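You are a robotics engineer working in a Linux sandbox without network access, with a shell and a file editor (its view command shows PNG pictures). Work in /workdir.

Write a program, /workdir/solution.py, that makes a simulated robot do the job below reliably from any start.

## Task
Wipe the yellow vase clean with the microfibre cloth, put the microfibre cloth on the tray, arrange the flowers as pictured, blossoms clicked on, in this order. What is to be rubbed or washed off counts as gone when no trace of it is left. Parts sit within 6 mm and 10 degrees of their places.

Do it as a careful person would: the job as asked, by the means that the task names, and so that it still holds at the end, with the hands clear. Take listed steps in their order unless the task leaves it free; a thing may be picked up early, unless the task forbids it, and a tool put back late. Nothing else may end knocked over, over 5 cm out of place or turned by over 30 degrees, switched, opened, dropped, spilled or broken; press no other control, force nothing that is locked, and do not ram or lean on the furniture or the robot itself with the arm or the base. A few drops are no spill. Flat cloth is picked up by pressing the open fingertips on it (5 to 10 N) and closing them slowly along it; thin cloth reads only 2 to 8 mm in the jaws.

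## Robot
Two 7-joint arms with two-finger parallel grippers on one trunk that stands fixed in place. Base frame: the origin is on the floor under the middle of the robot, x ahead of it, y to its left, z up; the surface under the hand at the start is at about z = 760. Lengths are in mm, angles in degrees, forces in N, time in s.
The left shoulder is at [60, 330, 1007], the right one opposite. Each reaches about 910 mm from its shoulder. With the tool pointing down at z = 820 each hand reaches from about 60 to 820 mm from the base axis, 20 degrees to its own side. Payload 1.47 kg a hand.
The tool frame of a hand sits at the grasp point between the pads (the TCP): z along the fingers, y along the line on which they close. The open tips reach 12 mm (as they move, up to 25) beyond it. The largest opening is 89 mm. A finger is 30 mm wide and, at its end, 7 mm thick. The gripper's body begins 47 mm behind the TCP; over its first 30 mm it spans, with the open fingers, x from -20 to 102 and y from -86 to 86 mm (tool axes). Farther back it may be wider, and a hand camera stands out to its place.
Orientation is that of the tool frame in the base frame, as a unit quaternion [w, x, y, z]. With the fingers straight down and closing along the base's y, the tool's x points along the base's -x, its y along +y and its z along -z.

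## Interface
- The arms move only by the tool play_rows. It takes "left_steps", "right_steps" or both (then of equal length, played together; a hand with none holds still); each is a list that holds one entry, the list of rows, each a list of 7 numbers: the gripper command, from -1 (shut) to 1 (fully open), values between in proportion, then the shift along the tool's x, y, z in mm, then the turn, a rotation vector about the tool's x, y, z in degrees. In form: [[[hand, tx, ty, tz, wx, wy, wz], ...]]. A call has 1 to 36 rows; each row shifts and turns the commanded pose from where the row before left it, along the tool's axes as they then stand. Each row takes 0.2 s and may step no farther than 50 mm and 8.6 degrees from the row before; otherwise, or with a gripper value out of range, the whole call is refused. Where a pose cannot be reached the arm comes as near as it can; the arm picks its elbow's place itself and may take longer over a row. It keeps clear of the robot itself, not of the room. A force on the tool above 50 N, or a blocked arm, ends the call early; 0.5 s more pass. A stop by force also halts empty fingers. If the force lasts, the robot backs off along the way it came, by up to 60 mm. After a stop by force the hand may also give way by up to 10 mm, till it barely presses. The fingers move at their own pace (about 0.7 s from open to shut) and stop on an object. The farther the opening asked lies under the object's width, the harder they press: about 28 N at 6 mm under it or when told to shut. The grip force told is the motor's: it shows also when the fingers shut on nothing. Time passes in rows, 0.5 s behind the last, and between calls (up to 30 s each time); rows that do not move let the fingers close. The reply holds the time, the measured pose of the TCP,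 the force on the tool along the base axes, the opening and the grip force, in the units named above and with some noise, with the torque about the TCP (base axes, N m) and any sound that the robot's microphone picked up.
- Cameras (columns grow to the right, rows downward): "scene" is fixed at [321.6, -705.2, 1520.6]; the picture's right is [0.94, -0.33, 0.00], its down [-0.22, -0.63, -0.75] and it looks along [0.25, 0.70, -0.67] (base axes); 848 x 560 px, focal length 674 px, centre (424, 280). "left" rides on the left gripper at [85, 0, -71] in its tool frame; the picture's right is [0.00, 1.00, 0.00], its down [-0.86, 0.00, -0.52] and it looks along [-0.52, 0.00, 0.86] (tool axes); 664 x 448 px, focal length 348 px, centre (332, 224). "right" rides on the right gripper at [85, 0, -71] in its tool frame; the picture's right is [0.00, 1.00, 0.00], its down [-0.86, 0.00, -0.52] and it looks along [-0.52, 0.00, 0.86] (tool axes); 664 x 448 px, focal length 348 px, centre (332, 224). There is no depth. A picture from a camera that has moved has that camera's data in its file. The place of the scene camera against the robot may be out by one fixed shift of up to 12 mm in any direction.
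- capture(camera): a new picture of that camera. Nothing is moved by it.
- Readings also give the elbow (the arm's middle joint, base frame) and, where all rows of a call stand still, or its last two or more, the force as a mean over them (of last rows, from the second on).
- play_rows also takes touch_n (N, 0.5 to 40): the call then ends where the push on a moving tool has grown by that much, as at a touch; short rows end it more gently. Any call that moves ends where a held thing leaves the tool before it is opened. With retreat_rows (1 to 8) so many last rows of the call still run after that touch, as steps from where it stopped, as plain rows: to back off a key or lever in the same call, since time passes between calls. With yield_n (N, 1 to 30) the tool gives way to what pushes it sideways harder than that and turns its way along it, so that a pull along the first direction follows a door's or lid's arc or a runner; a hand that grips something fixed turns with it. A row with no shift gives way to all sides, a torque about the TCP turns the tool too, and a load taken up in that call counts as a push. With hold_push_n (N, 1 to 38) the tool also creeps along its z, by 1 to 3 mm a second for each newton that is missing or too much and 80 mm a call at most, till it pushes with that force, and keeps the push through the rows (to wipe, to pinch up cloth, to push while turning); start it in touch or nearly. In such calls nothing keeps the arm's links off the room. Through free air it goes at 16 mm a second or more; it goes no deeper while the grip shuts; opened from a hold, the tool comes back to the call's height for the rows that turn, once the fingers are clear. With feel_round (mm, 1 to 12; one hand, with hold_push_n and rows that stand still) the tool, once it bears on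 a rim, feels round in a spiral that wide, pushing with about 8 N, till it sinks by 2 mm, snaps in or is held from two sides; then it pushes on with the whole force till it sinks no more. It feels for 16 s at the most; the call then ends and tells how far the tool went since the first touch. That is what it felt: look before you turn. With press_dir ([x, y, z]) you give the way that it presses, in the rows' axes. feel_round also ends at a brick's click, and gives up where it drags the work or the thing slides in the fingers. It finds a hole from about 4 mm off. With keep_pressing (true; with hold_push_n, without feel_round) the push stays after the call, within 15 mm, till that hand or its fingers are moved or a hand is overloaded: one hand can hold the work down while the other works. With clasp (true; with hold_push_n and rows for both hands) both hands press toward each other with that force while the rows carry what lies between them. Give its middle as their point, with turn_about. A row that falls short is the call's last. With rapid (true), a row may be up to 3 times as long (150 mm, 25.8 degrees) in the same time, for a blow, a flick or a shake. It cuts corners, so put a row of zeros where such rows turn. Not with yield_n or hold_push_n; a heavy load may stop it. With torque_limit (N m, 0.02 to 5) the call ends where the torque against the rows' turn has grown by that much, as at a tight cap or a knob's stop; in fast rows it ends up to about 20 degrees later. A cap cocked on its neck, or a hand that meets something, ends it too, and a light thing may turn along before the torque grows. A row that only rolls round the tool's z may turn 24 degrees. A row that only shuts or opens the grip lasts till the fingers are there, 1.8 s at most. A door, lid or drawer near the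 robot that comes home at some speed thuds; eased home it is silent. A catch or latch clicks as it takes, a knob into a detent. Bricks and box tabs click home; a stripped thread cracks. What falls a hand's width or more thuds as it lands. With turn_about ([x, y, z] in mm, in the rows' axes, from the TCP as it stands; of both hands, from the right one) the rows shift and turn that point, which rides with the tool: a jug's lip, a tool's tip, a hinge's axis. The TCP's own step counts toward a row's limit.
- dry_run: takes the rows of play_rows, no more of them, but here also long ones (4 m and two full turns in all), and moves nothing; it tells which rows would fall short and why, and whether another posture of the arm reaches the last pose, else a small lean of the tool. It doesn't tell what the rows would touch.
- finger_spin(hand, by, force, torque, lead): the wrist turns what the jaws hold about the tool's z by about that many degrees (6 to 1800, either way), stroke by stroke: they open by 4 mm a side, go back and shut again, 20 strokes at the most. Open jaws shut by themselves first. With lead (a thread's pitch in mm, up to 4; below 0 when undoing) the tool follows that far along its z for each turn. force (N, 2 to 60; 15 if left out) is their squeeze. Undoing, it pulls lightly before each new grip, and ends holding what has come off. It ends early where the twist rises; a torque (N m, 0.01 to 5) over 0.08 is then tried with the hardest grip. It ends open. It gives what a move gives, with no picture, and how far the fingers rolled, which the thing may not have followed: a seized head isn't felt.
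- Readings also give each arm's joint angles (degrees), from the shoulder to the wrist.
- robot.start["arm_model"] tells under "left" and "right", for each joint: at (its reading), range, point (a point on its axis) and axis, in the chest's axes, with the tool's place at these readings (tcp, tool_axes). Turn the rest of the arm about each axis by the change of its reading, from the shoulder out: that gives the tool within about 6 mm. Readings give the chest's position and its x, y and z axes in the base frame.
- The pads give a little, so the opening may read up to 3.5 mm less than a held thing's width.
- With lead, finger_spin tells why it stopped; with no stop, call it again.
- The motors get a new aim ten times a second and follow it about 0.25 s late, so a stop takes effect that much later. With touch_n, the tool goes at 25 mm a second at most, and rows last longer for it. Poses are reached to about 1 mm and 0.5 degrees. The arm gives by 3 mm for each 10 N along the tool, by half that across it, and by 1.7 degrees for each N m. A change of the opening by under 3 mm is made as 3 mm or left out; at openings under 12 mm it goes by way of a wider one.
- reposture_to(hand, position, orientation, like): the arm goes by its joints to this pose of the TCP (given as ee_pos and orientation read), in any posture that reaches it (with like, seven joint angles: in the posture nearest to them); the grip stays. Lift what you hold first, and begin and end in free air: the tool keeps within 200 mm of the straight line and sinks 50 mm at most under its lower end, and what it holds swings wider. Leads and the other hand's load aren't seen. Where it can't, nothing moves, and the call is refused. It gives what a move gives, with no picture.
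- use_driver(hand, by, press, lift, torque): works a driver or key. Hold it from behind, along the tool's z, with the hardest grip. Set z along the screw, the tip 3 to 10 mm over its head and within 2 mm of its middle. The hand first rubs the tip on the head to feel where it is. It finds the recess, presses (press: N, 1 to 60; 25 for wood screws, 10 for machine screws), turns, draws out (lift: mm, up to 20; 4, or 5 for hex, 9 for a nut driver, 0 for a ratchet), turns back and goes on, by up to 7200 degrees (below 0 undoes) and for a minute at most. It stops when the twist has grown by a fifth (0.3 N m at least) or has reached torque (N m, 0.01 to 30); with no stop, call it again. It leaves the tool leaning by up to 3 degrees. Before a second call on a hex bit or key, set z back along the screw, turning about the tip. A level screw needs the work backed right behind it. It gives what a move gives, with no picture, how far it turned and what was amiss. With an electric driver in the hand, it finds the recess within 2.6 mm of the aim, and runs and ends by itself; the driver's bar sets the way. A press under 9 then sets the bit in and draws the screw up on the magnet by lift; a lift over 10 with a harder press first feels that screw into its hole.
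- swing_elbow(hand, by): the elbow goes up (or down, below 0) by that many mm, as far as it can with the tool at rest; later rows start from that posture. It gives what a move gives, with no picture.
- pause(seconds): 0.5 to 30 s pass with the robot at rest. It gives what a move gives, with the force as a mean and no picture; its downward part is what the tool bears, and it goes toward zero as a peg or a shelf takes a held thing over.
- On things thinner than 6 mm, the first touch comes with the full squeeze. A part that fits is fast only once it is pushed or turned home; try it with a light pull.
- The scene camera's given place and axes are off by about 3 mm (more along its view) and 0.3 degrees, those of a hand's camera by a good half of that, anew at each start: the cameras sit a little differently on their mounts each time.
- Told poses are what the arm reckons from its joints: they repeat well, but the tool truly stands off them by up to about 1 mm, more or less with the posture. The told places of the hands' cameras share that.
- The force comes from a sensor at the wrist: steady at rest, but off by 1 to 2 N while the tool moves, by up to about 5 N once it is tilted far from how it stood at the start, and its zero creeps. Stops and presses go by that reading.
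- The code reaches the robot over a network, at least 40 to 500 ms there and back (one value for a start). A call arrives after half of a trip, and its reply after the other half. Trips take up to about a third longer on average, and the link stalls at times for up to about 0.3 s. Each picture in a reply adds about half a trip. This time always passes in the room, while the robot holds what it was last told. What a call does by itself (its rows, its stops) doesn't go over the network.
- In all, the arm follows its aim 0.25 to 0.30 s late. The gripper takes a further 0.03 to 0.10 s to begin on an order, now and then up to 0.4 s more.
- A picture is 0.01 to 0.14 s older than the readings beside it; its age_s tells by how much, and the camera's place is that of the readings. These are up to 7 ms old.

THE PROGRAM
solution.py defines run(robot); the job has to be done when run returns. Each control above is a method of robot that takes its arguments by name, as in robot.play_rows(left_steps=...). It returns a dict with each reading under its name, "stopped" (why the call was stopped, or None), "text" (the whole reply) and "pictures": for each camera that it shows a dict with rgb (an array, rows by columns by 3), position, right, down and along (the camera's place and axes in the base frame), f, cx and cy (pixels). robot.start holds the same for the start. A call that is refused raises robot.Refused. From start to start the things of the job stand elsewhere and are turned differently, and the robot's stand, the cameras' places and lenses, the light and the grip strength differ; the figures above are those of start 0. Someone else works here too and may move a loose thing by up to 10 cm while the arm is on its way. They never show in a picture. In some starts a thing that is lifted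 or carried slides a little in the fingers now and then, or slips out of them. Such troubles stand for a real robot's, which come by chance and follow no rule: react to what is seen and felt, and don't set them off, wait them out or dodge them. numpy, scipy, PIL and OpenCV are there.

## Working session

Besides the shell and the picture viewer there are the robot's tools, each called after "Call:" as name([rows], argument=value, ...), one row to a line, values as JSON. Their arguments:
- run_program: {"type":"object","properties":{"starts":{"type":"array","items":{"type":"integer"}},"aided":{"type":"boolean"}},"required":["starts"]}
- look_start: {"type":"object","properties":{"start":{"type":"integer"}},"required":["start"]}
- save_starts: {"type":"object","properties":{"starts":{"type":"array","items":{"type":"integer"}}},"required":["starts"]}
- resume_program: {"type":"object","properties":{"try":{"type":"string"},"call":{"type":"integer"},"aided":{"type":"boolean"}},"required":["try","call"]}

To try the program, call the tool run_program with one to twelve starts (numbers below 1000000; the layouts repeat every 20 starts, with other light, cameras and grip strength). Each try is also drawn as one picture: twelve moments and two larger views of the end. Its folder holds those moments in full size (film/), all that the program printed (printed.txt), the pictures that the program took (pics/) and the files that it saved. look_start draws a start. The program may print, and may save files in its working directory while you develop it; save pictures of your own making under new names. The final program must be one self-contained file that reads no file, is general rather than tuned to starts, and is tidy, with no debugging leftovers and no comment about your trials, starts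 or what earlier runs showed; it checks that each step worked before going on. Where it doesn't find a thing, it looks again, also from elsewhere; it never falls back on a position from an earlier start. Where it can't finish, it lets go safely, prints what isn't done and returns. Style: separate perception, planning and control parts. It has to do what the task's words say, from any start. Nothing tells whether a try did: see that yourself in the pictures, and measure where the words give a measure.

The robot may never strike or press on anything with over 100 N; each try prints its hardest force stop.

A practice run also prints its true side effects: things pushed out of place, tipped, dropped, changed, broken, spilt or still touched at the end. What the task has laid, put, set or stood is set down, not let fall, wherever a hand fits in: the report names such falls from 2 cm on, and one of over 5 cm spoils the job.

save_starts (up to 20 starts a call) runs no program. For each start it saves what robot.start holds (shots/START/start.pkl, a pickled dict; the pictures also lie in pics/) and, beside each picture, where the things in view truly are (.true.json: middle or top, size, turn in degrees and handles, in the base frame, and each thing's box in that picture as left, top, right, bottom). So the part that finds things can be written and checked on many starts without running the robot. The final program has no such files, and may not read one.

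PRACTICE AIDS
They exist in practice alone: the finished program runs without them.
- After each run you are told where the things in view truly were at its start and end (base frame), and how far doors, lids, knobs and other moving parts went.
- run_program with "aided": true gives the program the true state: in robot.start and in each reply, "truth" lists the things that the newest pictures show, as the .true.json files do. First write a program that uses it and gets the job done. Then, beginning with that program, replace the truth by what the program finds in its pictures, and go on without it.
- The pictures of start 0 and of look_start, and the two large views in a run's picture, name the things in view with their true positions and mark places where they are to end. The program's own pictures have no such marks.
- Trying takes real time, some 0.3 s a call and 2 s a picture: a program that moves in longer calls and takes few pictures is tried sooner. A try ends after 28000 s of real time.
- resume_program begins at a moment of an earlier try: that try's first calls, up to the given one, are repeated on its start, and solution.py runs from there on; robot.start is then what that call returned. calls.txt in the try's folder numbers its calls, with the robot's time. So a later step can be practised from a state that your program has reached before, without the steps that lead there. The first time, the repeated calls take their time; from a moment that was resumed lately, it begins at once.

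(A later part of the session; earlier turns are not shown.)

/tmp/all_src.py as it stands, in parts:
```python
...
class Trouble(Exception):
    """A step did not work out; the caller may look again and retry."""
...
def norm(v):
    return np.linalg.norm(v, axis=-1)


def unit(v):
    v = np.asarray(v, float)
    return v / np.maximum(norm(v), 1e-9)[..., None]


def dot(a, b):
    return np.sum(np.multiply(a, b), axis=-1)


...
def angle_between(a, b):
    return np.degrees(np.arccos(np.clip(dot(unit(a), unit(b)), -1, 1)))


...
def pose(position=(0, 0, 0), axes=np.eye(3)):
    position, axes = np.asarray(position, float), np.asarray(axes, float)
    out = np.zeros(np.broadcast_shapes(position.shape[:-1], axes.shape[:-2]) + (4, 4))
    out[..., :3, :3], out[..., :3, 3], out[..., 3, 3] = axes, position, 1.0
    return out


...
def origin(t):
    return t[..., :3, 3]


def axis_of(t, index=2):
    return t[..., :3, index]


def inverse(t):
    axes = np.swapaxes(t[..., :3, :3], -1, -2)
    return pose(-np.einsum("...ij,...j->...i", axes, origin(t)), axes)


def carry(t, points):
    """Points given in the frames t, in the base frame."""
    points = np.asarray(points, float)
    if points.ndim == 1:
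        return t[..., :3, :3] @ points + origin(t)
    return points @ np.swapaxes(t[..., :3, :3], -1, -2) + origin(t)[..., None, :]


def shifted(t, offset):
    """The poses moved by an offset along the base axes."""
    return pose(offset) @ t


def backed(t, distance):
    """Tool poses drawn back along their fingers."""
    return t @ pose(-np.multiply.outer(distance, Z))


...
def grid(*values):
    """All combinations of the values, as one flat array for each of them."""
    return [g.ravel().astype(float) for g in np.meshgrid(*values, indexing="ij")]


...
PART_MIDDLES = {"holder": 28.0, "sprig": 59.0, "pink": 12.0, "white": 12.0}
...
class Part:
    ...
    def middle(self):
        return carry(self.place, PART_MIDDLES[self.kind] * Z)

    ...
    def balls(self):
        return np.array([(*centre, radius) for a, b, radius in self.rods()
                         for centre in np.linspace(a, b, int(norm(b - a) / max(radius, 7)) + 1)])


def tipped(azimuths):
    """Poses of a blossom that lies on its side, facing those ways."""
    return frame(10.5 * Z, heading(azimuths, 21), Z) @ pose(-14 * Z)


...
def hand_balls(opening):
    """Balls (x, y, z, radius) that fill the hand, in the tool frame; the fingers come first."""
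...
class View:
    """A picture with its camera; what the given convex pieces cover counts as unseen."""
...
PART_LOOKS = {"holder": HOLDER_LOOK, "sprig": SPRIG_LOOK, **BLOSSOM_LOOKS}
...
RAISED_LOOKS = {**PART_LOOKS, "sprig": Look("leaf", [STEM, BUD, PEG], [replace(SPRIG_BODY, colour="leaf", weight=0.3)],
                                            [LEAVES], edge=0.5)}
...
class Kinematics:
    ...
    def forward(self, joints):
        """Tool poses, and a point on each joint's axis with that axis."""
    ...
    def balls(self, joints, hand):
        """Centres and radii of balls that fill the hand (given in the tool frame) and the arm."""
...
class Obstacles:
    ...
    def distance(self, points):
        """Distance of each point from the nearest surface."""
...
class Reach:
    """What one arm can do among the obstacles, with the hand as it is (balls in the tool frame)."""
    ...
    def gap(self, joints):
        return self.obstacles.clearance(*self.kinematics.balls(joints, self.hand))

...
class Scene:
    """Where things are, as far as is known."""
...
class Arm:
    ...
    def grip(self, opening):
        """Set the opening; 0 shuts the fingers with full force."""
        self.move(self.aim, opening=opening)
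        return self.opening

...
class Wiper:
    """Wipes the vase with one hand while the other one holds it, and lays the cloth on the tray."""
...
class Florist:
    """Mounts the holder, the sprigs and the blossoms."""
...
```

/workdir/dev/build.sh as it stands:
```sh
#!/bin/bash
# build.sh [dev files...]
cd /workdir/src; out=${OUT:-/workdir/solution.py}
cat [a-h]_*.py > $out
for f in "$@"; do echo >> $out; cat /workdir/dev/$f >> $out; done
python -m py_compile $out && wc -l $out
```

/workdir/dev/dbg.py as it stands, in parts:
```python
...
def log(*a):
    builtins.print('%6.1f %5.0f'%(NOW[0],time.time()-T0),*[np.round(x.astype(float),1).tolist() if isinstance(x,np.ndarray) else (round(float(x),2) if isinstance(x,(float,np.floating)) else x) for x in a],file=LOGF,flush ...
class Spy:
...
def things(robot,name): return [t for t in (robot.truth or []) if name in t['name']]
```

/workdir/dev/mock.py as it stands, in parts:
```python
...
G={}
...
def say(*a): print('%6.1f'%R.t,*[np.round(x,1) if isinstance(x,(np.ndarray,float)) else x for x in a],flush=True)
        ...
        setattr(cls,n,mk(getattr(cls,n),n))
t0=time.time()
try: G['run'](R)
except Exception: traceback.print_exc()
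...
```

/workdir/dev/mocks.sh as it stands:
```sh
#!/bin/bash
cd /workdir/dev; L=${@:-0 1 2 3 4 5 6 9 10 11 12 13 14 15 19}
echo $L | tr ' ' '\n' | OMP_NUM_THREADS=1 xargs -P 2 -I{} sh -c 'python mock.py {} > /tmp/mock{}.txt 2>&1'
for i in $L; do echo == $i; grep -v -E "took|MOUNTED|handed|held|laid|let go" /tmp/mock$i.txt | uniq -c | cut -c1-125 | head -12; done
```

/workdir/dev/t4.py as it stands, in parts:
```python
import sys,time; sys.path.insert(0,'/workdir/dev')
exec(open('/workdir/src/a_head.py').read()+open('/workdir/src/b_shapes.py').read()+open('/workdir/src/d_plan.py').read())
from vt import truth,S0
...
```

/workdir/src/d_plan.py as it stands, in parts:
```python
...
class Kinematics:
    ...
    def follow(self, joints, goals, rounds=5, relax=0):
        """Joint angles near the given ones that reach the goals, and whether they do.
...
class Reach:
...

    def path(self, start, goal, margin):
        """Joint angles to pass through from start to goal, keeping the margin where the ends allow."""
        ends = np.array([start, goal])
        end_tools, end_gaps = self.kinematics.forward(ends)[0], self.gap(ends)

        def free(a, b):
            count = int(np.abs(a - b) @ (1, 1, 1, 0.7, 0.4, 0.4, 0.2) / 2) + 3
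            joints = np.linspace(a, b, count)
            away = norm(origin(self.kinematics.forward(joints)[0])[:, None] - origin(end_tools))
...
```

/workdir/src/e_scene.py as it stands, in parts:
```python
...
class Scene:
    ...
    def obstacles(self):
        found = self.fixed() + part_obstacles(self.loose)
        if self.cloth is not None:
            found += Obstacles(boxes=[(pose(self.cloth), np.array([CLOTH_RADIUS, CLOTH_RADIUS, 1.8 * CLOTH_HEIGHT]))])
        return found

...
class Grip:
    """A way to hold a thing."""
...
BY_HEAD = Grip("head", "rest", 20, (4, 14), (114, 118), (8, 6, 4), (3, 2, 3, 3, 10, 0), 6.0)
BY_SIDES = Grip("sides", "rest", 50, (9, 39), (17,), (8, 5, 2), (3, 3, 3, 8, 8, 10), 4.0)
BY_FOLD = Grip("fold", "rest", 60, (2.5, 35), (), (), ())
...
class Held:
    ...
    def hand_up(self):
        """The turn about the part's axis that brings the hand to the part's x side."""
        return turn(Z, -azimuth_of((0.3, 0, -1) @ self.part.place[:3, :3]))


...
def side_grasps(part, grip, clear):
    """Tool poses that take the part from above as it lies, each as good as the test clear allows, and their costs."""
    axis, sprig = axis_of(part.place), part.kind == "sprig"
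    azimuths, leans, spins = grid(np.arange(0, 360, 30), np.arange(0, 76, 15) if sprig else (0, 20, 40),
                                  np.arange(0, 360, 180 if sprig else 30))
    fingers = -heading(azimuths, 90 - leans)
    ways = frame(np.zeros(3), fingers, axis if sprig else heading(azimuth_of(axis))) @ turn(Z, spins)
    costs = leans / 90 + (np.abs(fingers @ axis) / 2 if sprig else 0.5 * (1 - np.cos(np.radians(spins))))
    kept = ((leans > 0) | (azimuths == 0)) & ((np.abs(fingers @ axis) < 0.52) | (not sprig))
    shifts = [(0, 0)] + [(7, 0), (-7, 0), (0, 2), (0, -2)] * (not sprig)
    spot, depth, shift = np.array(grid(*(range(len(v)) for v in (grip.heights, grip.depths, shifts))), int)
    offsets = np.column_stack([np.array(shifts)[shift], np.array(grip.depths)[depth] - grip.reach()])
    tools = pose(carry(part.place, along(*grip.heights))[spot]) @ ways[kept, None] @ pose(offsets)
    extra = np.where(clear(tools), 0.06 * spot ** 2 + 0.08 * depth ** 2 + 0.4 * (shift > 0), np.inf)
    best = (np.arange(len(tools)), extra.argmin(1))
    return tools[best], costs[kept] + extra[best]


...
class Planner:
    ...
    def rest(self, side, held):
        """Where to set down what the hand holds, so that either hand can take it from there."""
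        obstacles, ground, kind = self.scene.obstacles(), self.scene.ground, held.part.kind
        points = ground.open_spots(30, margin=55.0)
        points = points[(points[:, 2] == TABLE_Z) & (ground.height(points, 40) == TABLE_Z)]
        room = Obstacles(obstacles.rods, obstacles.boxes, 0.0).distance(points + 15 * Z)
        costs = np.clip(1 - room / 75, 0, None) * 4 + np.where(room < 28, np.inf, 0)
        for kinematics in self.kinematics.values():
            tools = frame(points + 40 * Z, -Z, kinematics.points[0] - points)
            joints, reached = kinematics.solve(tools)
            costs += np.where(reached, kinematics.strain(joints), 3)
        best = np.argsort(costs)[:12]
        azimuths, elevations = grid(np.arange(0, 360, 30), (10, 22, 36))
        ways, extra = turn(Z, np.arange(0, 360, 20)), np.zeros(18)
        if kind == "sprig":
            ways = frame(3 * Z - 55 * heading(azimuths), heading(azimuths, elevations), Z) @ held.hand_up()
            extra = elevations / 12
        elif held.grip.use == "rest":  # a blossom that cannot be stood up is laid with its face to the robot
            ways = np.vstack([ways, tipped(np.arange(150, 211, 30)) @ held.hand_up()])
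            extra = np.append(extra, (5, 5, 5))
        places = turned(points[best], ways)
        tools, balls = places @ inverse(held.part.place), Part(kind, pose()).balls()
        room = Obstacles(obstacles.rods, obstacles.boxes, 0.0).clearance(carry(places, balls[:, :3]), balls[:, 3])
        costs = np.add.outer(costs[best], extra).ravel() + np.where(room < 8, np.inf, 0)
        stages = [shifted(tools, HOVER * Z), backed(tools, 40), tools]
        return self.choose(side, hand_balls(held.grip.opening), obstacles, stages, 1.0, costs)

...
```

```bash
cd /workdir; python - <<'E'
p='src/e_scene.py'; s=open(p).read()
s=s.replace('BY_SIDES = Grip("sides", "rest", 50, (9, 39), (17,), (8, 5, 2),','BY_SIDES = Grip("sides", "rest", 50, (9, 39), (22, 16), (10, 7, 4),')
s=s.replace('''    costs = leans / 90 + (np.abs(fingers @ axis) / 2 if sprig else 0.5 * (1 - np.cos(np.radians(spins))))
''','''    costs = leans / 90 + (np.abs(fingers @ axis) / 2 if sprig else 0.5 * np.sin(np.radians(spins)) ** 2)
''')
s=s.replace('''    best = (np.arange(len(tools)), extra.argmin(1))
''','''    if not sprig:  # a blossom can only be stood up if no part of the hand is then under its foot
        hand = hand_balls(grip.opening)
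        extra += 3 * ((carry(inverse(part.place) @ tools, hand[:, :3])[..., 2] - hand[:, 3]).min(-1) < 2.5)
    best = (np.arange(len(tools)), extra.argmin(1))
''')
s=s.replace('''            ways = np.vstack([ways, tipped(np.arange(150, 211, 30)) @ held.hand_up()])
            extra = np.append(extra, (5, 5, 5))
''','''            ways = np.vstack([ways, pose(3 * Z) @ tipped(np.arange(120, 241, 30)) @ held.hand_up()])
            extra = np.append(extra, np.full(5, 5.0))
''')
s=s.replace("# a blossom that cannot be stood up is laid with its face to the robot","# a blossom that cannot be stood up is laid where there is more room")
open(p,'w').write(s)
E
cat > /tmp/x.py <<'E'
E
cat >> dev/mock.py <<'E'
E
python - <<'E'
p='/workdir/dev/mock.py'; s=open(p).read()
s=s.replace("t0=time.time()\ntry: G['run']","""_path=Reach.path
def path_(s,a,b,m):
    try: return _path(s,a,b,m)
    except Trouble:
        T=s.kinematics.forward(np.array([a,b]))[0]; c,r=s.kinematics.balls(np.array([a,b]),s.hand)
        say('NOPATH',a.round(),b.round(),origin(T).round().tolist(),axis_of(T).round(2).tolist(),s.gap(np.array([a,b])),(s.obstacles.distance(c)-r).argmin(1)); pickle.dump((vars(s.kinematics),s.hand,vars(s.obstacles),a,b),open(f'/tmp/nopath{N}.pkl','wb')); sys.exit()
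Reach.path=path_
t0=time.time()\ntry: G['run']""")
open(p,'w').write(s)
E
dev/mocks.sh 1 2 3 9 10 12 13; grep NOPATH /tmp/mock{3,13}.txt
```

```text
== 1
      1  652.9 set down pink [ 433.  -280.   769.3] tilt 69.0
      1  693.8 END layout 1 mounted 11 dirty False calls 399 pics 150 cpu 33.8 {'path': (79, 8.8, 2.9), 'view': (14, 0.9, 0.1
== 2
      1  564.8 set down white [ 270.  -220.   761.2] tilt 0.0
      1  730.9 set down pink [ 270.  -310.   761.3] tilt 0.0
      1  770.8 END layout 2 mounted 11 dirty False calls 452 pics 162 cpu 40.1 {'path': (90, 11.1, 3.8), 'view': (14, 0.9, 0.
== 3
      1  620.6 NOPATH [-17.  -0.   1. 139.  25.  50.  65.] [ 61.  20.  -4. 141.   7. -28.  -3.] [[447.0, -378.0, 849.0], [383
== 9
      1 adding white
      1  537.9 set down white [270. 380. 761.] tilt 0.0
      1  727.7 END layout 9 mounted 11 dirty False calls 423 pics 154 cpu 35.2 {'path': (87, 6.6, 2.3), 'view': (14, 1.0, 0.1
== 10
      1  676.0 set down pink [ 480. -280.  761.] tilt 0.0
      1  721.3 END layout 10 mounted 11 dirty False calls 419 pics 155 cpu 37.9 {'path': (85, 8.9, 3.5), 'view': (14, 1.0, 0.
== 12
      1  420.4    GAP rows right arm 7.8 [539.9 249.1 917.8] ball 8
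      1  658.3 NOPATH [ 69.  33.  -4.  90. -15.  69. -45.] [  4.  19.  -2. 142.   4. -28.  -1.] [[344.0, -154.0, 849.0], [619
== 13
      1  468.0 NOPATH [  43.   10.   -1.  131.   -7.   25. -115.] [ -4. -13.  -3. 147.  25.  67.  40.] [[445.0, -10.0, 853.0]
/tmp/mock3.txt: 620.6 NOPATH [-17.  -0.   1. 139.  25.  50.  65.] [ 61.  20.  -4. 141.   7. -28.  -3.] [[447.0, -378.0, 849.0], [383.0, 132.0, 852.0]] [[0.0, 0.34, -0.94], [0.45, 0.57, -0.69]] [50.2 34.7] [63 53]
/tmp/mock13.txt: 468.0 NOPATH [  43.   10.   -1.  131.   -7.   25. -115.] [ -4. -13.  -3. 147.  25.  67.  40.] [[445.0, -10.0, 853.0], [350.0, 280.0, 882.0]] [[0.22, -0.13, -0.97], [-0.25, -0.43, -0.87]] [15.5 69. ] [52 63]
```

```bash
cd /workdir; python - <<'E'
p='src/d_plan.py'; s=open(p).read()
a=s.index('    def path(self')
s=s[:a]+'''    def _waypoints(self, start, goal):
        """Postures above and around the two ends, and high ones between them."""
        nodes = []
        for joints in (start, goal):
            tool = self.kinematics.forward(joints)[0][0]
            inward = unit((self.kinematics.points[0] - origin(tool)) * (1, 1, 0))
            up, back, side = grid((0, 60, 130, 220, 320), (-80, 0, 80, 170), (-120, 0, 120))
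            offsets = up[:, None] * Z + back[:, None] * inward + side[:, None] * np.cross(Z, inward)
            tools = np.vstack([shifted(tool, offsets), backed(tool, np.array([40.0, 90.0, 150.0]))])
            found, good = self.kinematics.follow(np.tile(joints, (len(tools), 1)), tools, 8)
            nodes += list(found[good])
        for joints in np.linspace(start, goal, 4):
            nodes += [(joints[0], shoulder, 0, elbow, 0, wrist, joints[6])
                      for shoulder, elbow, wrist in ((-30, 120, 90), (-15, 95, 100), (0, 70, 95), (-15, 110, 55))]
        return np.array(nodes)

    def path(self, start, goal, margin):
        """Joint angles to pass through from start to goal, keeping the margin where the ends allow."""
        ends, weights = np.array([start, goal]), np.array([1, 1, 1, 0.8, 0.5, 0.5, 0.3])
        end_tools, end_gaps = self.kinematics.forward(ends)[0], self.gap(ends)

        def snag(a, b):
            """The posture between the two that lacks the most room, or None."""
            way = np.linspace(a, b, int(np.abs(a - b) @ weights / 2.5) + 3)
            for joints in (way[::5], way):
                away = norm(origin(self.kinematics.forward(joints)[0])[:, None] - origin(end_tools))
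                need = np.minimum(margin, (end_gaps - 3 + np.maximum(0.15, 0.15 - end_gaps / 40) * away).min(1))
                lack = need - self.gap(joints)
                if lack.max() > 0:
                    return joints[lack.argmax()]
            return None

        if snag(start, goal) is None:
            return [goal]
        nodes = self._waypoints(start, goal)
        nodes = np.vstack([ends, nodes[self.gap(nodes) >= margin]])
        spans = (nodes - nodes[:, None]) * weights
        lengths, checked = norm(spans) + 15, np.zeros(spans.shape[:2], bool)
        for _ in range(500):
            distance, before = csgraph.dijkstra(lengths, indices=0, return_predecessors=True)
            if not np.isfinite(distance[1]):
                break
            route = [1]
            while route[0]:
                route.insert(0, before[route[0]])
            for a, b in zip(route, route[1:]):
                blocked = None if checked[a, b] else snag(nodes[a], nodes[b])
                checked[a, b] = True
                if blocked is not None:  # steps that pass near the snag become dearer too
                    to_snag = ((blocked - nodes) * weights)[:, None]
                    share = np.clip(dot(to_snag, spans) / (dot(spans, spans) + 1e-9), 0, 1)
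                    lengths[(norm(to_snag - share[..., None] * spans) < 10) & ~checked] += 30
                    lengths[a, b] = 0
                    break
            else:
                return list(nodes[route[1:]])
        raise Trouble("no clear path")


'''
open(p,'w').write(s)
E
dev/mocks.sh 3 12 13 0; grep -h END /tmp/mock{3,12,13,0}.txt; cat /tmp/mock12.txt
```

```text
== 3
      1  633.3 set down pink [390.  140.  761.3] tilt 0.0
      1  702.2 set down pink [390. 200. 761.] tilt 0.0
      1  778.3 set down pink [396.6 218.7 768.5] tilt 69.0
      1  810.0 set down pink [390.  320.  761.3] tilt 0.0
      1  858.2 END layout 3 mounted 11 dirty False calls 499 pics 168 cpu 39.4 {'path': (101, 3.0, 0.2), 'view': (14, 1.0, 0.
== 12
      1  425.1    GAP rows right arm 7.8 [539.9 249.1 917.8] ball 8
      1  673.3 set down pink [630.  319.9 761. ] tilt 0.0
      1  716.2 END layout 12 mounted 11 dirty False calls 413 pics 149 cpu 28.9 {'path': (82, 2.2, 0.2), 'view': (14, 1.0, 0.
== 13
      1  704.5 set down pink [360. 260. 761.] tilt 0.0
      1  744.4 END layout 13 mounted 11 dirty False calls 431 pics 155 cpu 30.5 {'path': (86, 2.2, 0.2), 'view': (14, 1.0, 0.
== 0
      1  675.5 END layout 0 mounted 11 dirty False calls 391 pics 145 cpu 27.6 {'path': (78, 2.2, 0.2), 'view': (14, 1.0, 0.1
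 858.2 END layout 3 mounted 11 dirty False calls 499 pics 168 cpu 39.4 {'path': (101, 3.0, 0.2), 'view': (14, 1.0, 0.1), 'cloth': (6, 0.5, 0.2), 'rim': (28, 2.1, 0.2), 'wipe': (2, 2.0, 1.0), 'put': (286, 6.6, 0.0), 'pick': (30, 15.1, 2.0), 'handover': (5, 1.9, 0.4), 'rest': (4, 0.5, 0.1)}
 716.2 END layout 12 mounted 11 dirty False calls 413 pics 149 cpu 28.9 {'path': (82, 2.2, 0.2), 'view': (14, 1.0, 0.1), 'cloth': (6, 0.4, 0.2), 'rim': (16, 1.4, 0.2), 'wipe': (2, 1.1, 0.6), 'put': (223, 5.1, 0.0), 'pick': (24, 9.2, 0.7), 'handover': (4, 1.4, 0.4), 'rest': (1, 0.1, 0.1)}
 744.4 END layout 13 mounted 11 dirty False calls 431 pics 155 cpu 30.5 {'path': (86, 2.2, 0.2), 'view': (14, 1.0, 0.1), 'cloth': (6, 0.6, 0.2), 'rim': (16, 1.3, 0.1), 'wipe': (2, 1.1, 0.6), 'put': (226, 5.5, 0.0), 'pick': (24, 9.7, 0.9), 'handover': (5, 2.0, 0.5), 'rest': (1, 0.2, 0.2)}
 675.5 END layout 0 mounted 11 dirty False calls 391 pics 145 cpu 27.6 {'path': (78, 2.2, 0.2), 'view': (14, 1.0, 0.1), 'cloth': (6, 0.5, 0.2), 'rim': (16, 1.3, 0.1), 'wipe': (2, 1.1, 0.6), 'put': (203, 4.9, 0.0), 'pick': (22, 8.0, 0.7), 'handover': (4, 1.6, 0.4)}
  54.7 vase held right lean 0.0 q [  34.   28.   -0.   90.   -0.   62. -101.]
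  60.5 vase let go, mark 90.0
  84.2 cloth held left lean 16.0
 101.7 vase held right lean 0.0 q [ 34.  28.   0.  90.  -0.  62. 124.]
 120.9 vase let go, mark 90.0
 138.4 cloth laid [-74.6  44.9   0. ]
 160.4 vase held right lean 0.0 q [34. 28. -0. 90. -0. 62.  4.]
 164.2 vase let go, mark 174.0
 181.8 took holder tube right [ 474.  -412.9  829.7] tool tilt 1.4 to axis 0.0 q [-12.   4.   0. 137.   2.  39. -81.]
 196.1 MOUNTED holder right [ -0.    0.  121.6] lean 0.0 q [ 35.  26.  -0.  86.   0.  68. -56.]
 216.7 took sprig stem right [ 703.2 -396.8  786.3] tool tilt 0.0 to axis 84.9 q [ -6.  46.  -0.  80.  -0.  54. -66.]
 233.7 took sprig bud left [420.  338.8 893.9] tool tilt 60.0 to axis 0.0 q [-36.   8.   5. 132.  48.  83.   3.]
 234.7 handed over [420.  243.6 860.2]
 252.8 MOUNTED sprig left [ -0.    0.  148.1] lean 0.0 q [33. 23. -0. 75. -0. 81.  3.]
 277.0 took sprig stem right [ 559.5 -397.3  786.8] tool tilt 0.0 to axis 78.8 q [ -8.  22.  -0. 121.  -0.  37.  13.]
 299.4 took sprig bud left [ 459.6 -150.9  896.9] tool tilt 51.5 to axis 10.0 q [ 46.  22.   1. 130. -13. -24. -26.]
 300.4 handed over [ 506.9 -229.3  859. ]
 318.2 MOUNTED sprig left [ 10.7  10.8 127.2] lean 10.0 q [ 13.  30.   6.  73.  24.  84. 105.]
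 344.5 took sprig stem right [417.1 -96.4 786.8] tool tilt 0.0 to axis 80.5 q [ 33.  11.  -0. 138.  -0.  31.   9.]
 365.0 took sprig bud left [ 390.6 -229.1  893.9] tool tilt 60.0 to axis 0.0 q [ 59.  30.   0. 127.  -2. -37.   0.]
 366.0 handed over [ 437.6 -310.4  860.7]
 382.8 MOUNTED sprig left [-10.9  10.8 127.4] lean 0.0 q [ 30.  -3.  -0. 120.   7.  44.  -4.]
 403.9 took sprig leaves left [ 638.8 -213.2  812.3] tool tilt 30.0 to axis 69.6 q [ 52.  69.  -9.  44. -18.  49. -33.]
 425.1    GAP rows right arm 7.8 [539.9 249.1 917.8] ball 8
 426.1 took sprig bud right [539.9 249.1 917.8] tool tilt 27.1 to axis 10.0 q [ 51.  41.  -1.  76.  -1.  35. -40.]
 427.1 handed over [562.2 283.7 884.4]
 445.0 MOUNTED sprig right [ 10.8 -10.8 127.3] lean 10.0 q [ 14.  31.   7.  71.  24.  84. 107.]
 472.6 took sprig bud left [ 500.9 -312.3  807.3] tool tilt 58.7 to axis 20.0 q [ 76.  75. -21.  43. -45.  58. 103.]
 486.8 MOUNTED sprig left [-10.9 -10.8 127.4] lean 20.0 q [ 40.  12.  -1.  98.  -1.  60. 112.]
 507.5 took white petals left [ 384.3 -228.6  796.8] tool tilt 10.8 to axis 10.0 q [ 54.  42.   4.  88.  10.  46. 110.]
 526.0 MOUNTED white left [ -0.   -0.  259.3] lean 10.0 q [ 28.  21.   2.  76.   9.  81. 100.]
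 541.5 took pink petals left [419.6 -12.  796.6] tool tilt 9.8 to axis 10.0 q [ 38.  19.   3. 124.  15.  36.  91.]
 562.6 MOUNTED pink left [ 37.6  37.6 231.7] lean 10.0 q [ 12.  32.   6.  67.  24.  89. 101.]
 579.7 took pink petals left [ 456.6 -278.5  808.1] tool tilt 10.0 to axis 10.0 q [ 54.  58.   3.  56.   6.  58. 134.]
 598.9 MOUNTED pink left [-37.8  37.7 231.9] lean 10.0 q [ 28.  -6.  -2. 122.  23.  45.  89.]
 619.7 took pink petals right [ 599.2 -252.   808.4] tool tilt 9.2 to axis 10.0 q [ 10.  31.  -1. 100.  -4.  57. -18.]
 639.0 MOUNTED pink right [ 37.7 -37.7 231.8] lean 10.0 q [  23.   32.    2.   63.    8.   88. -113.]
 661.7 took pink petals left [ 344.4 -153.5  788.8] tool tilt 20.0 to axis 46.3 q [ 69.  39.  -5.  92. -15.  62. -43.]
 673.3 set down pink [630.  319.9 761. ] tilt 0.0
 690.4 took pink petals left [632.2 319.2 796.3] tool tilt 10.0 to axis 10.0 q [  3.  38.  -1.  90.  -3.  61. -15.]
 708.9 MOUNTED pink left [-37.7 -37.7 231.8] lean 10.0 q [ 52.  31.  -5.  66. -20.  94. -13.]
 716.2 END layout 12 mounted 11 dirty False calls 413 pics 149 cpu 28.9 {'path': (82, 2.2, 0.2), 'view': (14, 1.0, 0.1), 'cloth': (6, 0.4, 0.2), 'rim': (16, 1.4, 0.2), 'wipe': (2, 1.1, 0.6), 'put': (223, 5.1, 0.0), 'pick': (24, 9.2, 0.7), 'handover': (4, 1.4, 0.4), 'rest': (1, 0.1, 0.1)}
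```

```bash
cd /workdir; df -h . | tail -1; du -sh runs; ls runs/015*/pics | head -5; cat > dev/t1.py <<'E'
import os,sys,traceback
START=int(os.getcwd().split('start')[-1]); FITS=[]; SPY=[None]; NTROUBLE=[0]
np.set_printoptions(suppress=True,precision=1)
_vi,_vw=View.__init__,View.within
def _init(s,p,pieces): _vi(s,p,pieces); s.shot=NSHOT[0]-1; s.base=pose()
def _within(s,place): v=_vw(s,place); v.base=place; return v
View.__init__,View.within=_init,_within
def lookname(look):
    for n,d in (('P',PART_LOOKS),('R',RAISED_LOOKS)):
        for k,v in d.items():
            if v is look: return n+k
    return next((k for k,v in globals().items() if v is look and k.endswith('_LOOK')),'?')
def vs_truth(kind,place):
    n={'white':'white b','vase':'yellow'}.get(kind,kind); T=things(SPY[0],n)
    c=carry(place,PART_MIDDLES.get(kind,72)*Z)
    if not T: return 'no truth'
    t=min(T,key=lambda t:norm(c-t['centre'])); return 'err %s tilt %.0f/%s'%(c-t['centre'],angle_between(axis_of(place),Z),t.get('tilt'))
_fit=fit
def fit(views,look,place,*a,**k):
    out=_fit(views,look,place,*a,**k); who=sys._getframe(1).f_code.co_name
    if who not in('<genexpr>','find_vase','refit_part') and views:
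        n=lookname(look); kind={'BUD_LOOK':'sprig','VASE_LOOK':'vase'}.get(n,n[1:]); d=inverse(place)@out[0]
        FITS.append(dict(who=who,look=n,shots=[(v.shot,v.base) for v in views],before=place,after=out[0],score=out[1],args=a,kw=k)); pickle.dump(FITS,open('fits.pkl','wb'))
        top={'sprig':111,'holder':50}.get(kind,22)
        log('  fit%d'%(len(FITS)-1),who,n,[v.shot for v in views],'%.2f'%out[1],'moved foot',origin(out[0])-origin(place),'top',carry(out[0],top*Z)-carry(place,top*Z),vs_truth(kind,views[-1].base@out[0]))
    return out
def spy_on(cls,name,before=None,after=None):
    f=cls.__dict__[name]; static=isinstance(f,staticmethod); f=f.__func__ if static else f
    def g(*a,**k):
        if before: log(name.upper(),*before(*a,**k))
        r=f(*a,**k)
        if after: log(' ',name,'->',*after(r,*a,**k))
        return r
    setattr(cls,name,staticmethod(g) if static else g)
def show(p): return '%s %.2f %s %s'%(p.kind,p.score,p.middle().round(),vs_truth(p.kind,p.place))
def show_plan(p): return (p.side,p.grip and (p.grip.name,p.grip.opening),'cost',p.cost,origin(p.tool),'tilt',angle_between(axis_of(p.tool),-Z),p.part and 'to axis %.0f'%angle_between(axis_of(p.tool),-axis_of(p.part.place))) if p else ('none',)
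spy_on(Cell,'survey',lambda s:(),lambda r,s:['\n      %s %.2f %s tilt %.0f'%(p.kind,p.score,p.middle().round(),angle_between(axis_of(p.place),Z)) for p in s.scene.loose])
def _rel(r,s,views,part):
    FITS.append(dict(who='relocate',look='P'+part.kind,shots=[(v.shot,v.base) for v in views],before=part.place,after=part.place,score=part.score)); pickle.dump(FITS,open('fits.pkl','wb'))
    return 'fit%d'%(len(FITS)-1),show(part)
spy_on(Cell,'relocate',None,_rel)
spy_on(Planner,'pick',None,lambda r,*a:show_plan(r))
spy_on(Florist,'pick',lambda s,*a:a); spy_on(Florist,'hand_over',lambda s,g,a,b:show_plan(a)+show_plan(b)); spy_on(Florist,'set_down',lambda s,a:(a.side,))
for n in('seat','plant','click'): spy_on(Florist,n,lambda s,arm,plan,tube:(tube,)+show_plan(plan),lambda r,s,arm,plan,tube:('done',))
spy_on(Arm,'seize',None,lambda r,s,p,g:(s.side,g.name,s.opening))
spy_on(Arm,'touch',None,lambda r,s,goal,force,**k:(r,'short',dot(origin(goal)-origin(s.tool),unit(origin(goal)-origin(s.aim)+1e-6*Z)) if r else 0,'goal-tool',origin(goal)-origin(s.tool)))
for n in('inspect','find_trace'): spy_on(Wiper,n,lambda s:(),lambda r,s:(r,))
spy_on(Wiper,'turn_vase',lambda s,t:(t,),lambda r,s,t:(s.turned,))
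for n in('rub','pinch_cloth','lay_cloth','check_cloth'): spy_on(Wiper,n,lambda s,*a:())
class Enough(BaseException): pass
def print(*a):
    log('PRINT',*a)
    if str(a[0]).startswith('Trouble'):
        NTROUBLE[0]+=1
        if NTROUBLE[0]>=MAX_TROUBLE: raise Enough
_run=run
def run(robot):
    SPY[0]=robot=Spy(robot)
    try:
        if NO_WIPE(START):
            def skip(s): s.cloth_away=True
            Wiper.advance=skip
        if NO_FLOWERS(START): Scene.steps_left_=Scene.steps_left; Florist.advance=lambda *a:(_ for _ in ()).throw(Enough())
        _run(robot)
    except Enough: log('ENOUGH')
    except Exception: log(traceback.format_exc())
    log('END')
E
cat > dev/cfg.py <<'E'
MAX_TROUBLE=4
NO_WIPE=lambda s:100<=s<1000
NO_FLOWERS=lambda s:s<100
E
dev/build.sh dbg.py cfg.py t1.py
```

```text
/dev/vda        252G  2.1G   80G   3% /
562M	runs
000_left.json
000_left.png
000_right.json
000_right.png
000_scene.json
2380 /workdir/solution.py
```

Call:
run_program(starts=[100,105,107,111], aided=true)

```text
start 100: the program ran to its end; ended at 565 s after 406 calls; force stops 0; side effects: posy bloom0 is still touched; picture: runs/017_start100/film.png
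truly, at the start (base frame, mm): microfibre cloth middle [769.0, 206.0, 775.0], its own corners [[709.0, 265.0, 768.0], [707.0, 256.0, 774.0], [699.0, 253.0, 780.0], [715.0, 266.0, 785.0]], 27% lying open; yellow vase middle [543.0, 91.0, 832.0], turned -90.0 degrees; tray top [807.0, 175.0, 765.0], turned -86.0 degrees; stem holder middle [458.0, -207.0, 800.0], turned -88.0 degrees; sprig middle [434.0, -112.0, 785.0], turned -21.0 degrees; sprig middle [613.0, -181.0, 785.0], turned 136.0 degrees; sprig middle [674.0, -263.0, 772.0], turned -21.0 degrees; sprig middle [562.0, -294.0, 771.0], turned 105.0 degrees; sprig middle [538.0, -60.0, 785.0], turned 130.0 degrees; white blossom middle [358.0, -66.0, 771.0], turned -10.0 degrees; pink blossom middle [454.0, 112.0, 771.0], turned 100.0 degrees; pink blossom middle [422.0, -277.0, 771.0], turned 89.0 degrees; pink blossom middle [391.0, -9.0, 771.0], turned -115.0 degrees; pink blossom middle [529.0, -237.0, 783.0], turned -179.0 degrees; flower stand middle [536.0, -136.0, 780.0], turned -88.0 degrees
truly, at the end (base frame, mm): microfibre cloth middle [769.0, 206.0, 775.0], its own corners [[709.0, 265.0, 768.0], [707.0, 256.0, 774.0], [699.0, 253.0, 780.0], [715.0, 266.0, 785.0]], 27% lying open; yellow vase middle [543.0, 91.0, 832.0], turned -90.0 degrees; tray top [807.0, 175.0, 765.0], turned -86.0 degrees; stem holder middle [543.0, 88.0, 910.0], turned -45.0 degrees; sprig middle [516.0, 62.0, 937.0], turned 117.0 degrees; sprig middle [570.0, 61.0, 942.0], turned -35.0 degrees; sprig middle [570.0, 114.0, 943.0], turned -67.0 degrees; sprig middle [517.0, 115.0, 943.0], turned -6.0 degrees; sprig middle [523.0, 83.0, 935.0], turned -101.0 degrees; white blossom middle [525.0, 95.0, 988.0], turned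 73.0 degrees; pink blossom middle [454.0, 112.0, 771.0], turned 100.0 degrees; pink blossom middle [422.0, -277.0, 771.0], turned 89.0 degrees; pink blossom middle [391.0, -9.0, 771.0], turned -115.0 degrees; pink blossom middle [529.0, -237.0, 783.0], turned -179.0 degrees; flower stand middle [536.0, -136.0, 780.0], turned -88.0 degrees; tray middle [807.0, 175.0, 772.0], turned -86.0 degrees
truly, parts that move: nozzle turns from 0 (shut) to 90 (open) degrees: 0 at the start, 0 to 0 on the way, 0 at the end

start 105: the program ran to its end; ended at 305 s after 214 calls; force stops 0; side effects: none; picture: runs/017_start105/film.png
truly, at the start (base frame, mm): microfibre cloth middle [718.0, 266.0, 775.0], its own corners [[665.0, 332.0, 768.0], [662.0, 322.0, 774.0], [653.0, 321.0, 780.0], [670.0, 332.0, 785.0]], 27% lying open; yellow vase middle [487.0, 224.0, 832.0], turned -88.0 degrees; tray top [753.0, 231.0, 765.0], turned -92.0 degrees; stem holder middle [324.0, -120.0, 788.0], turned -66.0 degrees; sprig middle [523.0, -67.0, 831.0], turned 108.0 degrees; sprig middle [630.0, 24.0, 773.0], turned 0.0 degrees; sprig middle [646.0, -54.0, 772.0], turned 38.0 degrees; sprig middle [318.0, 137.0, 772.0], turned 136.0 degrees; sprig middle [463.0, -155.0, 777.0], turned 57.0 degrees; white blossom middle [425.0, -61.0, 783.0], turned 151.0 degrees; pink blossom middle [317.0, -3.0, 771.0], turned -77.0 degrees; pink blossom middle [522.0, 104.0, 771.0], turned -108.0 degrees; pink blossom middle [435.0, 52.0, 783.0], turned -173.0 degrees; pink blossom middle [359.0, 58.0, 771.0], turned -40.0 degrees; flower stand middle [490.0, -40.0, 780.0], turned -90.0 degrees
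truly, at the end (base frame, mm): microfibre cloth middle [718.0, 266.0, 775.0], its own corners [[665.0, 332.0, 768.0], [662.0, 322.0, 774.0], [653.0, 321.0, 780.0], [670.0, 332.0, 785.0]], 27% lying open; yellow vase middle [488.0, 224.0, 832.0], turned -88.0 degrees; tray top [753.0, 231.0, 765.0], turned -92.0 degrees; stem holder middle [486.0, 223.0, 910.0], turned -40.0 degrees; sprig middle [488.0, 223.0, 967.0], turned 145.0 degrees; sprig middle [630.0, 24.0, 773.0], turned 0.0 degrees; sprig middle [646.0, -54.0, 772.0], turned 38.0 degrees; sprig middle [550.0, 295.0, 783.0], turned -178.0 degrees; sprig middle [463.0, -155.0, 777.0], turned 57.0 degrees; white blossom middle [425.0, -61.0, 783.0], turned 151.0 degrees; pink blossom middle [317.0, -3.0, 771.0], turned -77.0 degrees; pink blossom middle [522.0, 104.0, 771.0], turned -108.0 degrees; pink blossom middle [435.0, 52.0, 783.0], turned -173.0 degrees; pink blossom middle [359.0, 58.0, 771.0], turned -40.0 degrees; spray head middle [868.0, 288.0, 890.0], turned 180.0 degrees; tray middle [753.0, 231.0, 772.0], turned -92.0 degrees
truly, parts that move: nozzle turns from 0 (shut) to 90 (open) degrees: 0 at the start, 0 to 0 on the way, 0 at the end

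start 107: the program ran to its end; ended at 694 s after 461 calls; force stops 0; side effects: posy sprig1 on the floor; posy sprig3 on the floor; picture: runs/017_start107/film.png
truly, at the start (base frame, mm): microfibre cloth middle [663.0, 159.0, 775.0], its own corners [[607.0, 222.0, 768.0], [604.0, 212.0, 774.0], [596.0, 211.0, 780.0], [612.0, 222.0, 785.0]], 27% lying open; yellow vase middle [430.0, 121.0, 832.0], turned -91.0 degrees; tray top [699.0, 125.0, 765.0], turned -90.0 degrees; stem holder middle [322.0, -171.0, 800.0], turned 89.0 degrees; sprig middle [529.0, -53.0, 796.0], turned -143.0 degrees; sprig middle [599.0, -105.0, 772.0], turned 29.0 degrees; sprig middle [603.0, -225.0, 773.0], turned -3.0 degrees; sprig middle [403.0, -325.0, 771.0], turned -4.0 degrees; sprig middle [468.0, -209.0, 785.0], turned -49.0 degrees; white blossom middle [486.0, -296.0, 771.0], turned -145.0 degrees; pink blossom middle [400.0, -174.0, 783.0], turned -14.0 degrees; pink blossom middle [333.0, 114.0, 771.0], turned -31.0 degrees; pink blossom middle [345.0, -47.0, 783.0], turned 11.0 degrees; pink blossom middle [352.0, 27.0, 771.0], turned -12.0 degrees; flower stand middle [440.0, -140.0, 780.0], turned -90.0 degrees; oleander posy leaflet middle [746.0, -266.0, 893.0], turned -83.0 degrees
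truly, at the end (base frame, mm): microfibre cloth middle [663.0, 159.0, 775.0], its own corners [[607.0, 222.0, 768.0], [604.0, 212.0, 774.0], [596.0, 211.0, 780.0], [612.0, 222.0, 785.0]], 27% lying open; yellow vase middle [430.0, 121.0, 832.0], turned -91.0 degrees; tray top [699.0, 125.0, 765.0], turned -90.0 degrees; stem holder middle [428.0, 120.0, 910.0], turned 131.0 degrees; sprig middle [452.0, 90.0, 942.0], turned -92.0 degrees; sprig middle [428.0, 119.0, 967.0], turned -38.0 degrees; sprig middle [241.0, 310.0, 11.0], turned -43.0 degrees; sprig middle [392.0, 149.0, 931.0], turned 80.0 degrees; white blossom middle [486.0, -296.0, 771.0], turned -145.0 degrees; pink blossom middle [399.0, -175.0, 783.0], turned -14.0 degrees; pink blossom middle [333.0, 114.0, 771.0], turned -31.0 degrees; pink blossom middle [345.0, -47.0, 783.0], turned 10.0 degrees; pink blossom middle [338.0, 44.0, 771.0], turned 33.0 degrees; flower stand middle [440.0, -141.0, 780.0], turned -90.0 degrees; tray middle [699.0, 125.0, 772.0], turned -90.0 degrees
truly, parts that move: nozzle turns from 0 (shut) to 90 (open) degrees: 0 at the start, 0 to 0 on the way, 0 at the end

start 111: the program ran to its end; ended at 275 s after 188 calls; force stops 0; side effects: posy sprig2 is still touched; picture: runs/017_start111/film.png
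truly, at the start (base frame, mm): microfibre cloth middle [762.0, 284.0, 775.0], its own corners [[708.0, 349.0, 768.0], [705.0, 339.0, 774.0], [697.0, 338.0, 780.0], [714.0, 349.0, 785.0]], 27% lying open; yellow vase middle [538.0, 211.0, 832.0], turned -94.0 degrees; tray top [797.0, 249.0, 765.0], turned -92.0 degrees; stem holder middle [396.0, -150.0, 794.0], turned 73.0 degrees; sprig middle [437.0, 81.0, 776.0], turned 143.0 degrees; sprig middle [585.0, -99.0, 784.0], turned 142.0 degrees; sprig middle [632.0, -10.0, 796.0], turned 114.0 degrees; sprig middle [637.0, 91.0, 777.0], turned 112.0 degrees; sprig middle [707.0, 1.0, 772.0], turned -137.0 degrees; white blossom middle [382.0, -25.0, 771.0], turned 178.0 degrees; pink blossom middle [499.0, 66.0, 783.0], turned 12.0 degrees; pink blossom middle [530.0, -186.0, 771.0], turned -17.0 degrees; pink blossom middle [531.0, -127.0, 783.0], turned -169.0 degrees; pink blossom middle [581.0, -32.0, 783.0], turned -108.0 degrees; flower stand middle [540.0, -40.0, 780.0], turned -90.0 degrees
truly, at the end (base frame, mm): microfibre cloth middle [762.0, 284.0, 775.0], its own corners [[708.0, 349.0, 768.0], [705.0, 339.0, 774.0], [697.0, 338.0, 780.0], [714.0, 349.0, 785.0]], 27% lying open; yellow vase middle [538.0, 211.0, 832.0], turned -94.0 degrees; tray top [797.0, 249.0, 765.0], turned -92.0 degrees; stem holder middle [540.0, 210.0, 910.0], turned 135.0 degrees; sprig middle [437.0, 81.0, 776.0], turned 143.0 degrees; sprig middle [540.0, 213.0, 967.0], turned 92.0 degrees; sprig middle [491.0, -289.0, 859.0], turned 18.0 degrees; sprig middle [637.0, 91.0, 777.0], turned 112.0 degrees; sprig middle [707.0, 1.0, 772.0], turned -137.0 degrees; white blossom middle [382.0, -25.0, 771.0], turned 178.0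 degrees; pink blossom middle [499.0, 66.0, 783.0], turned 12.0 degrees; pink blossom middle [530.0, -186.0, 771.0], turned -17.0 degrees; pink blossom middle [531.0, -127.0, 783.0], turned -169.0 degrees; pink blossom middle [584.0, -46.0, 781.0], turned -144.0 degrees; flower stand middle [540.0, -40.0, 780.0], turned -90.0 degrees; oleander posy leaflet middle [845.0, -163.0, 893.0], turned -94.0 degrees
truly, parts that move: nozzle turns from 0 (shut) to 90 (open) degrees: 0 at the start, 0 to 0 on the way, 0 at the end
```

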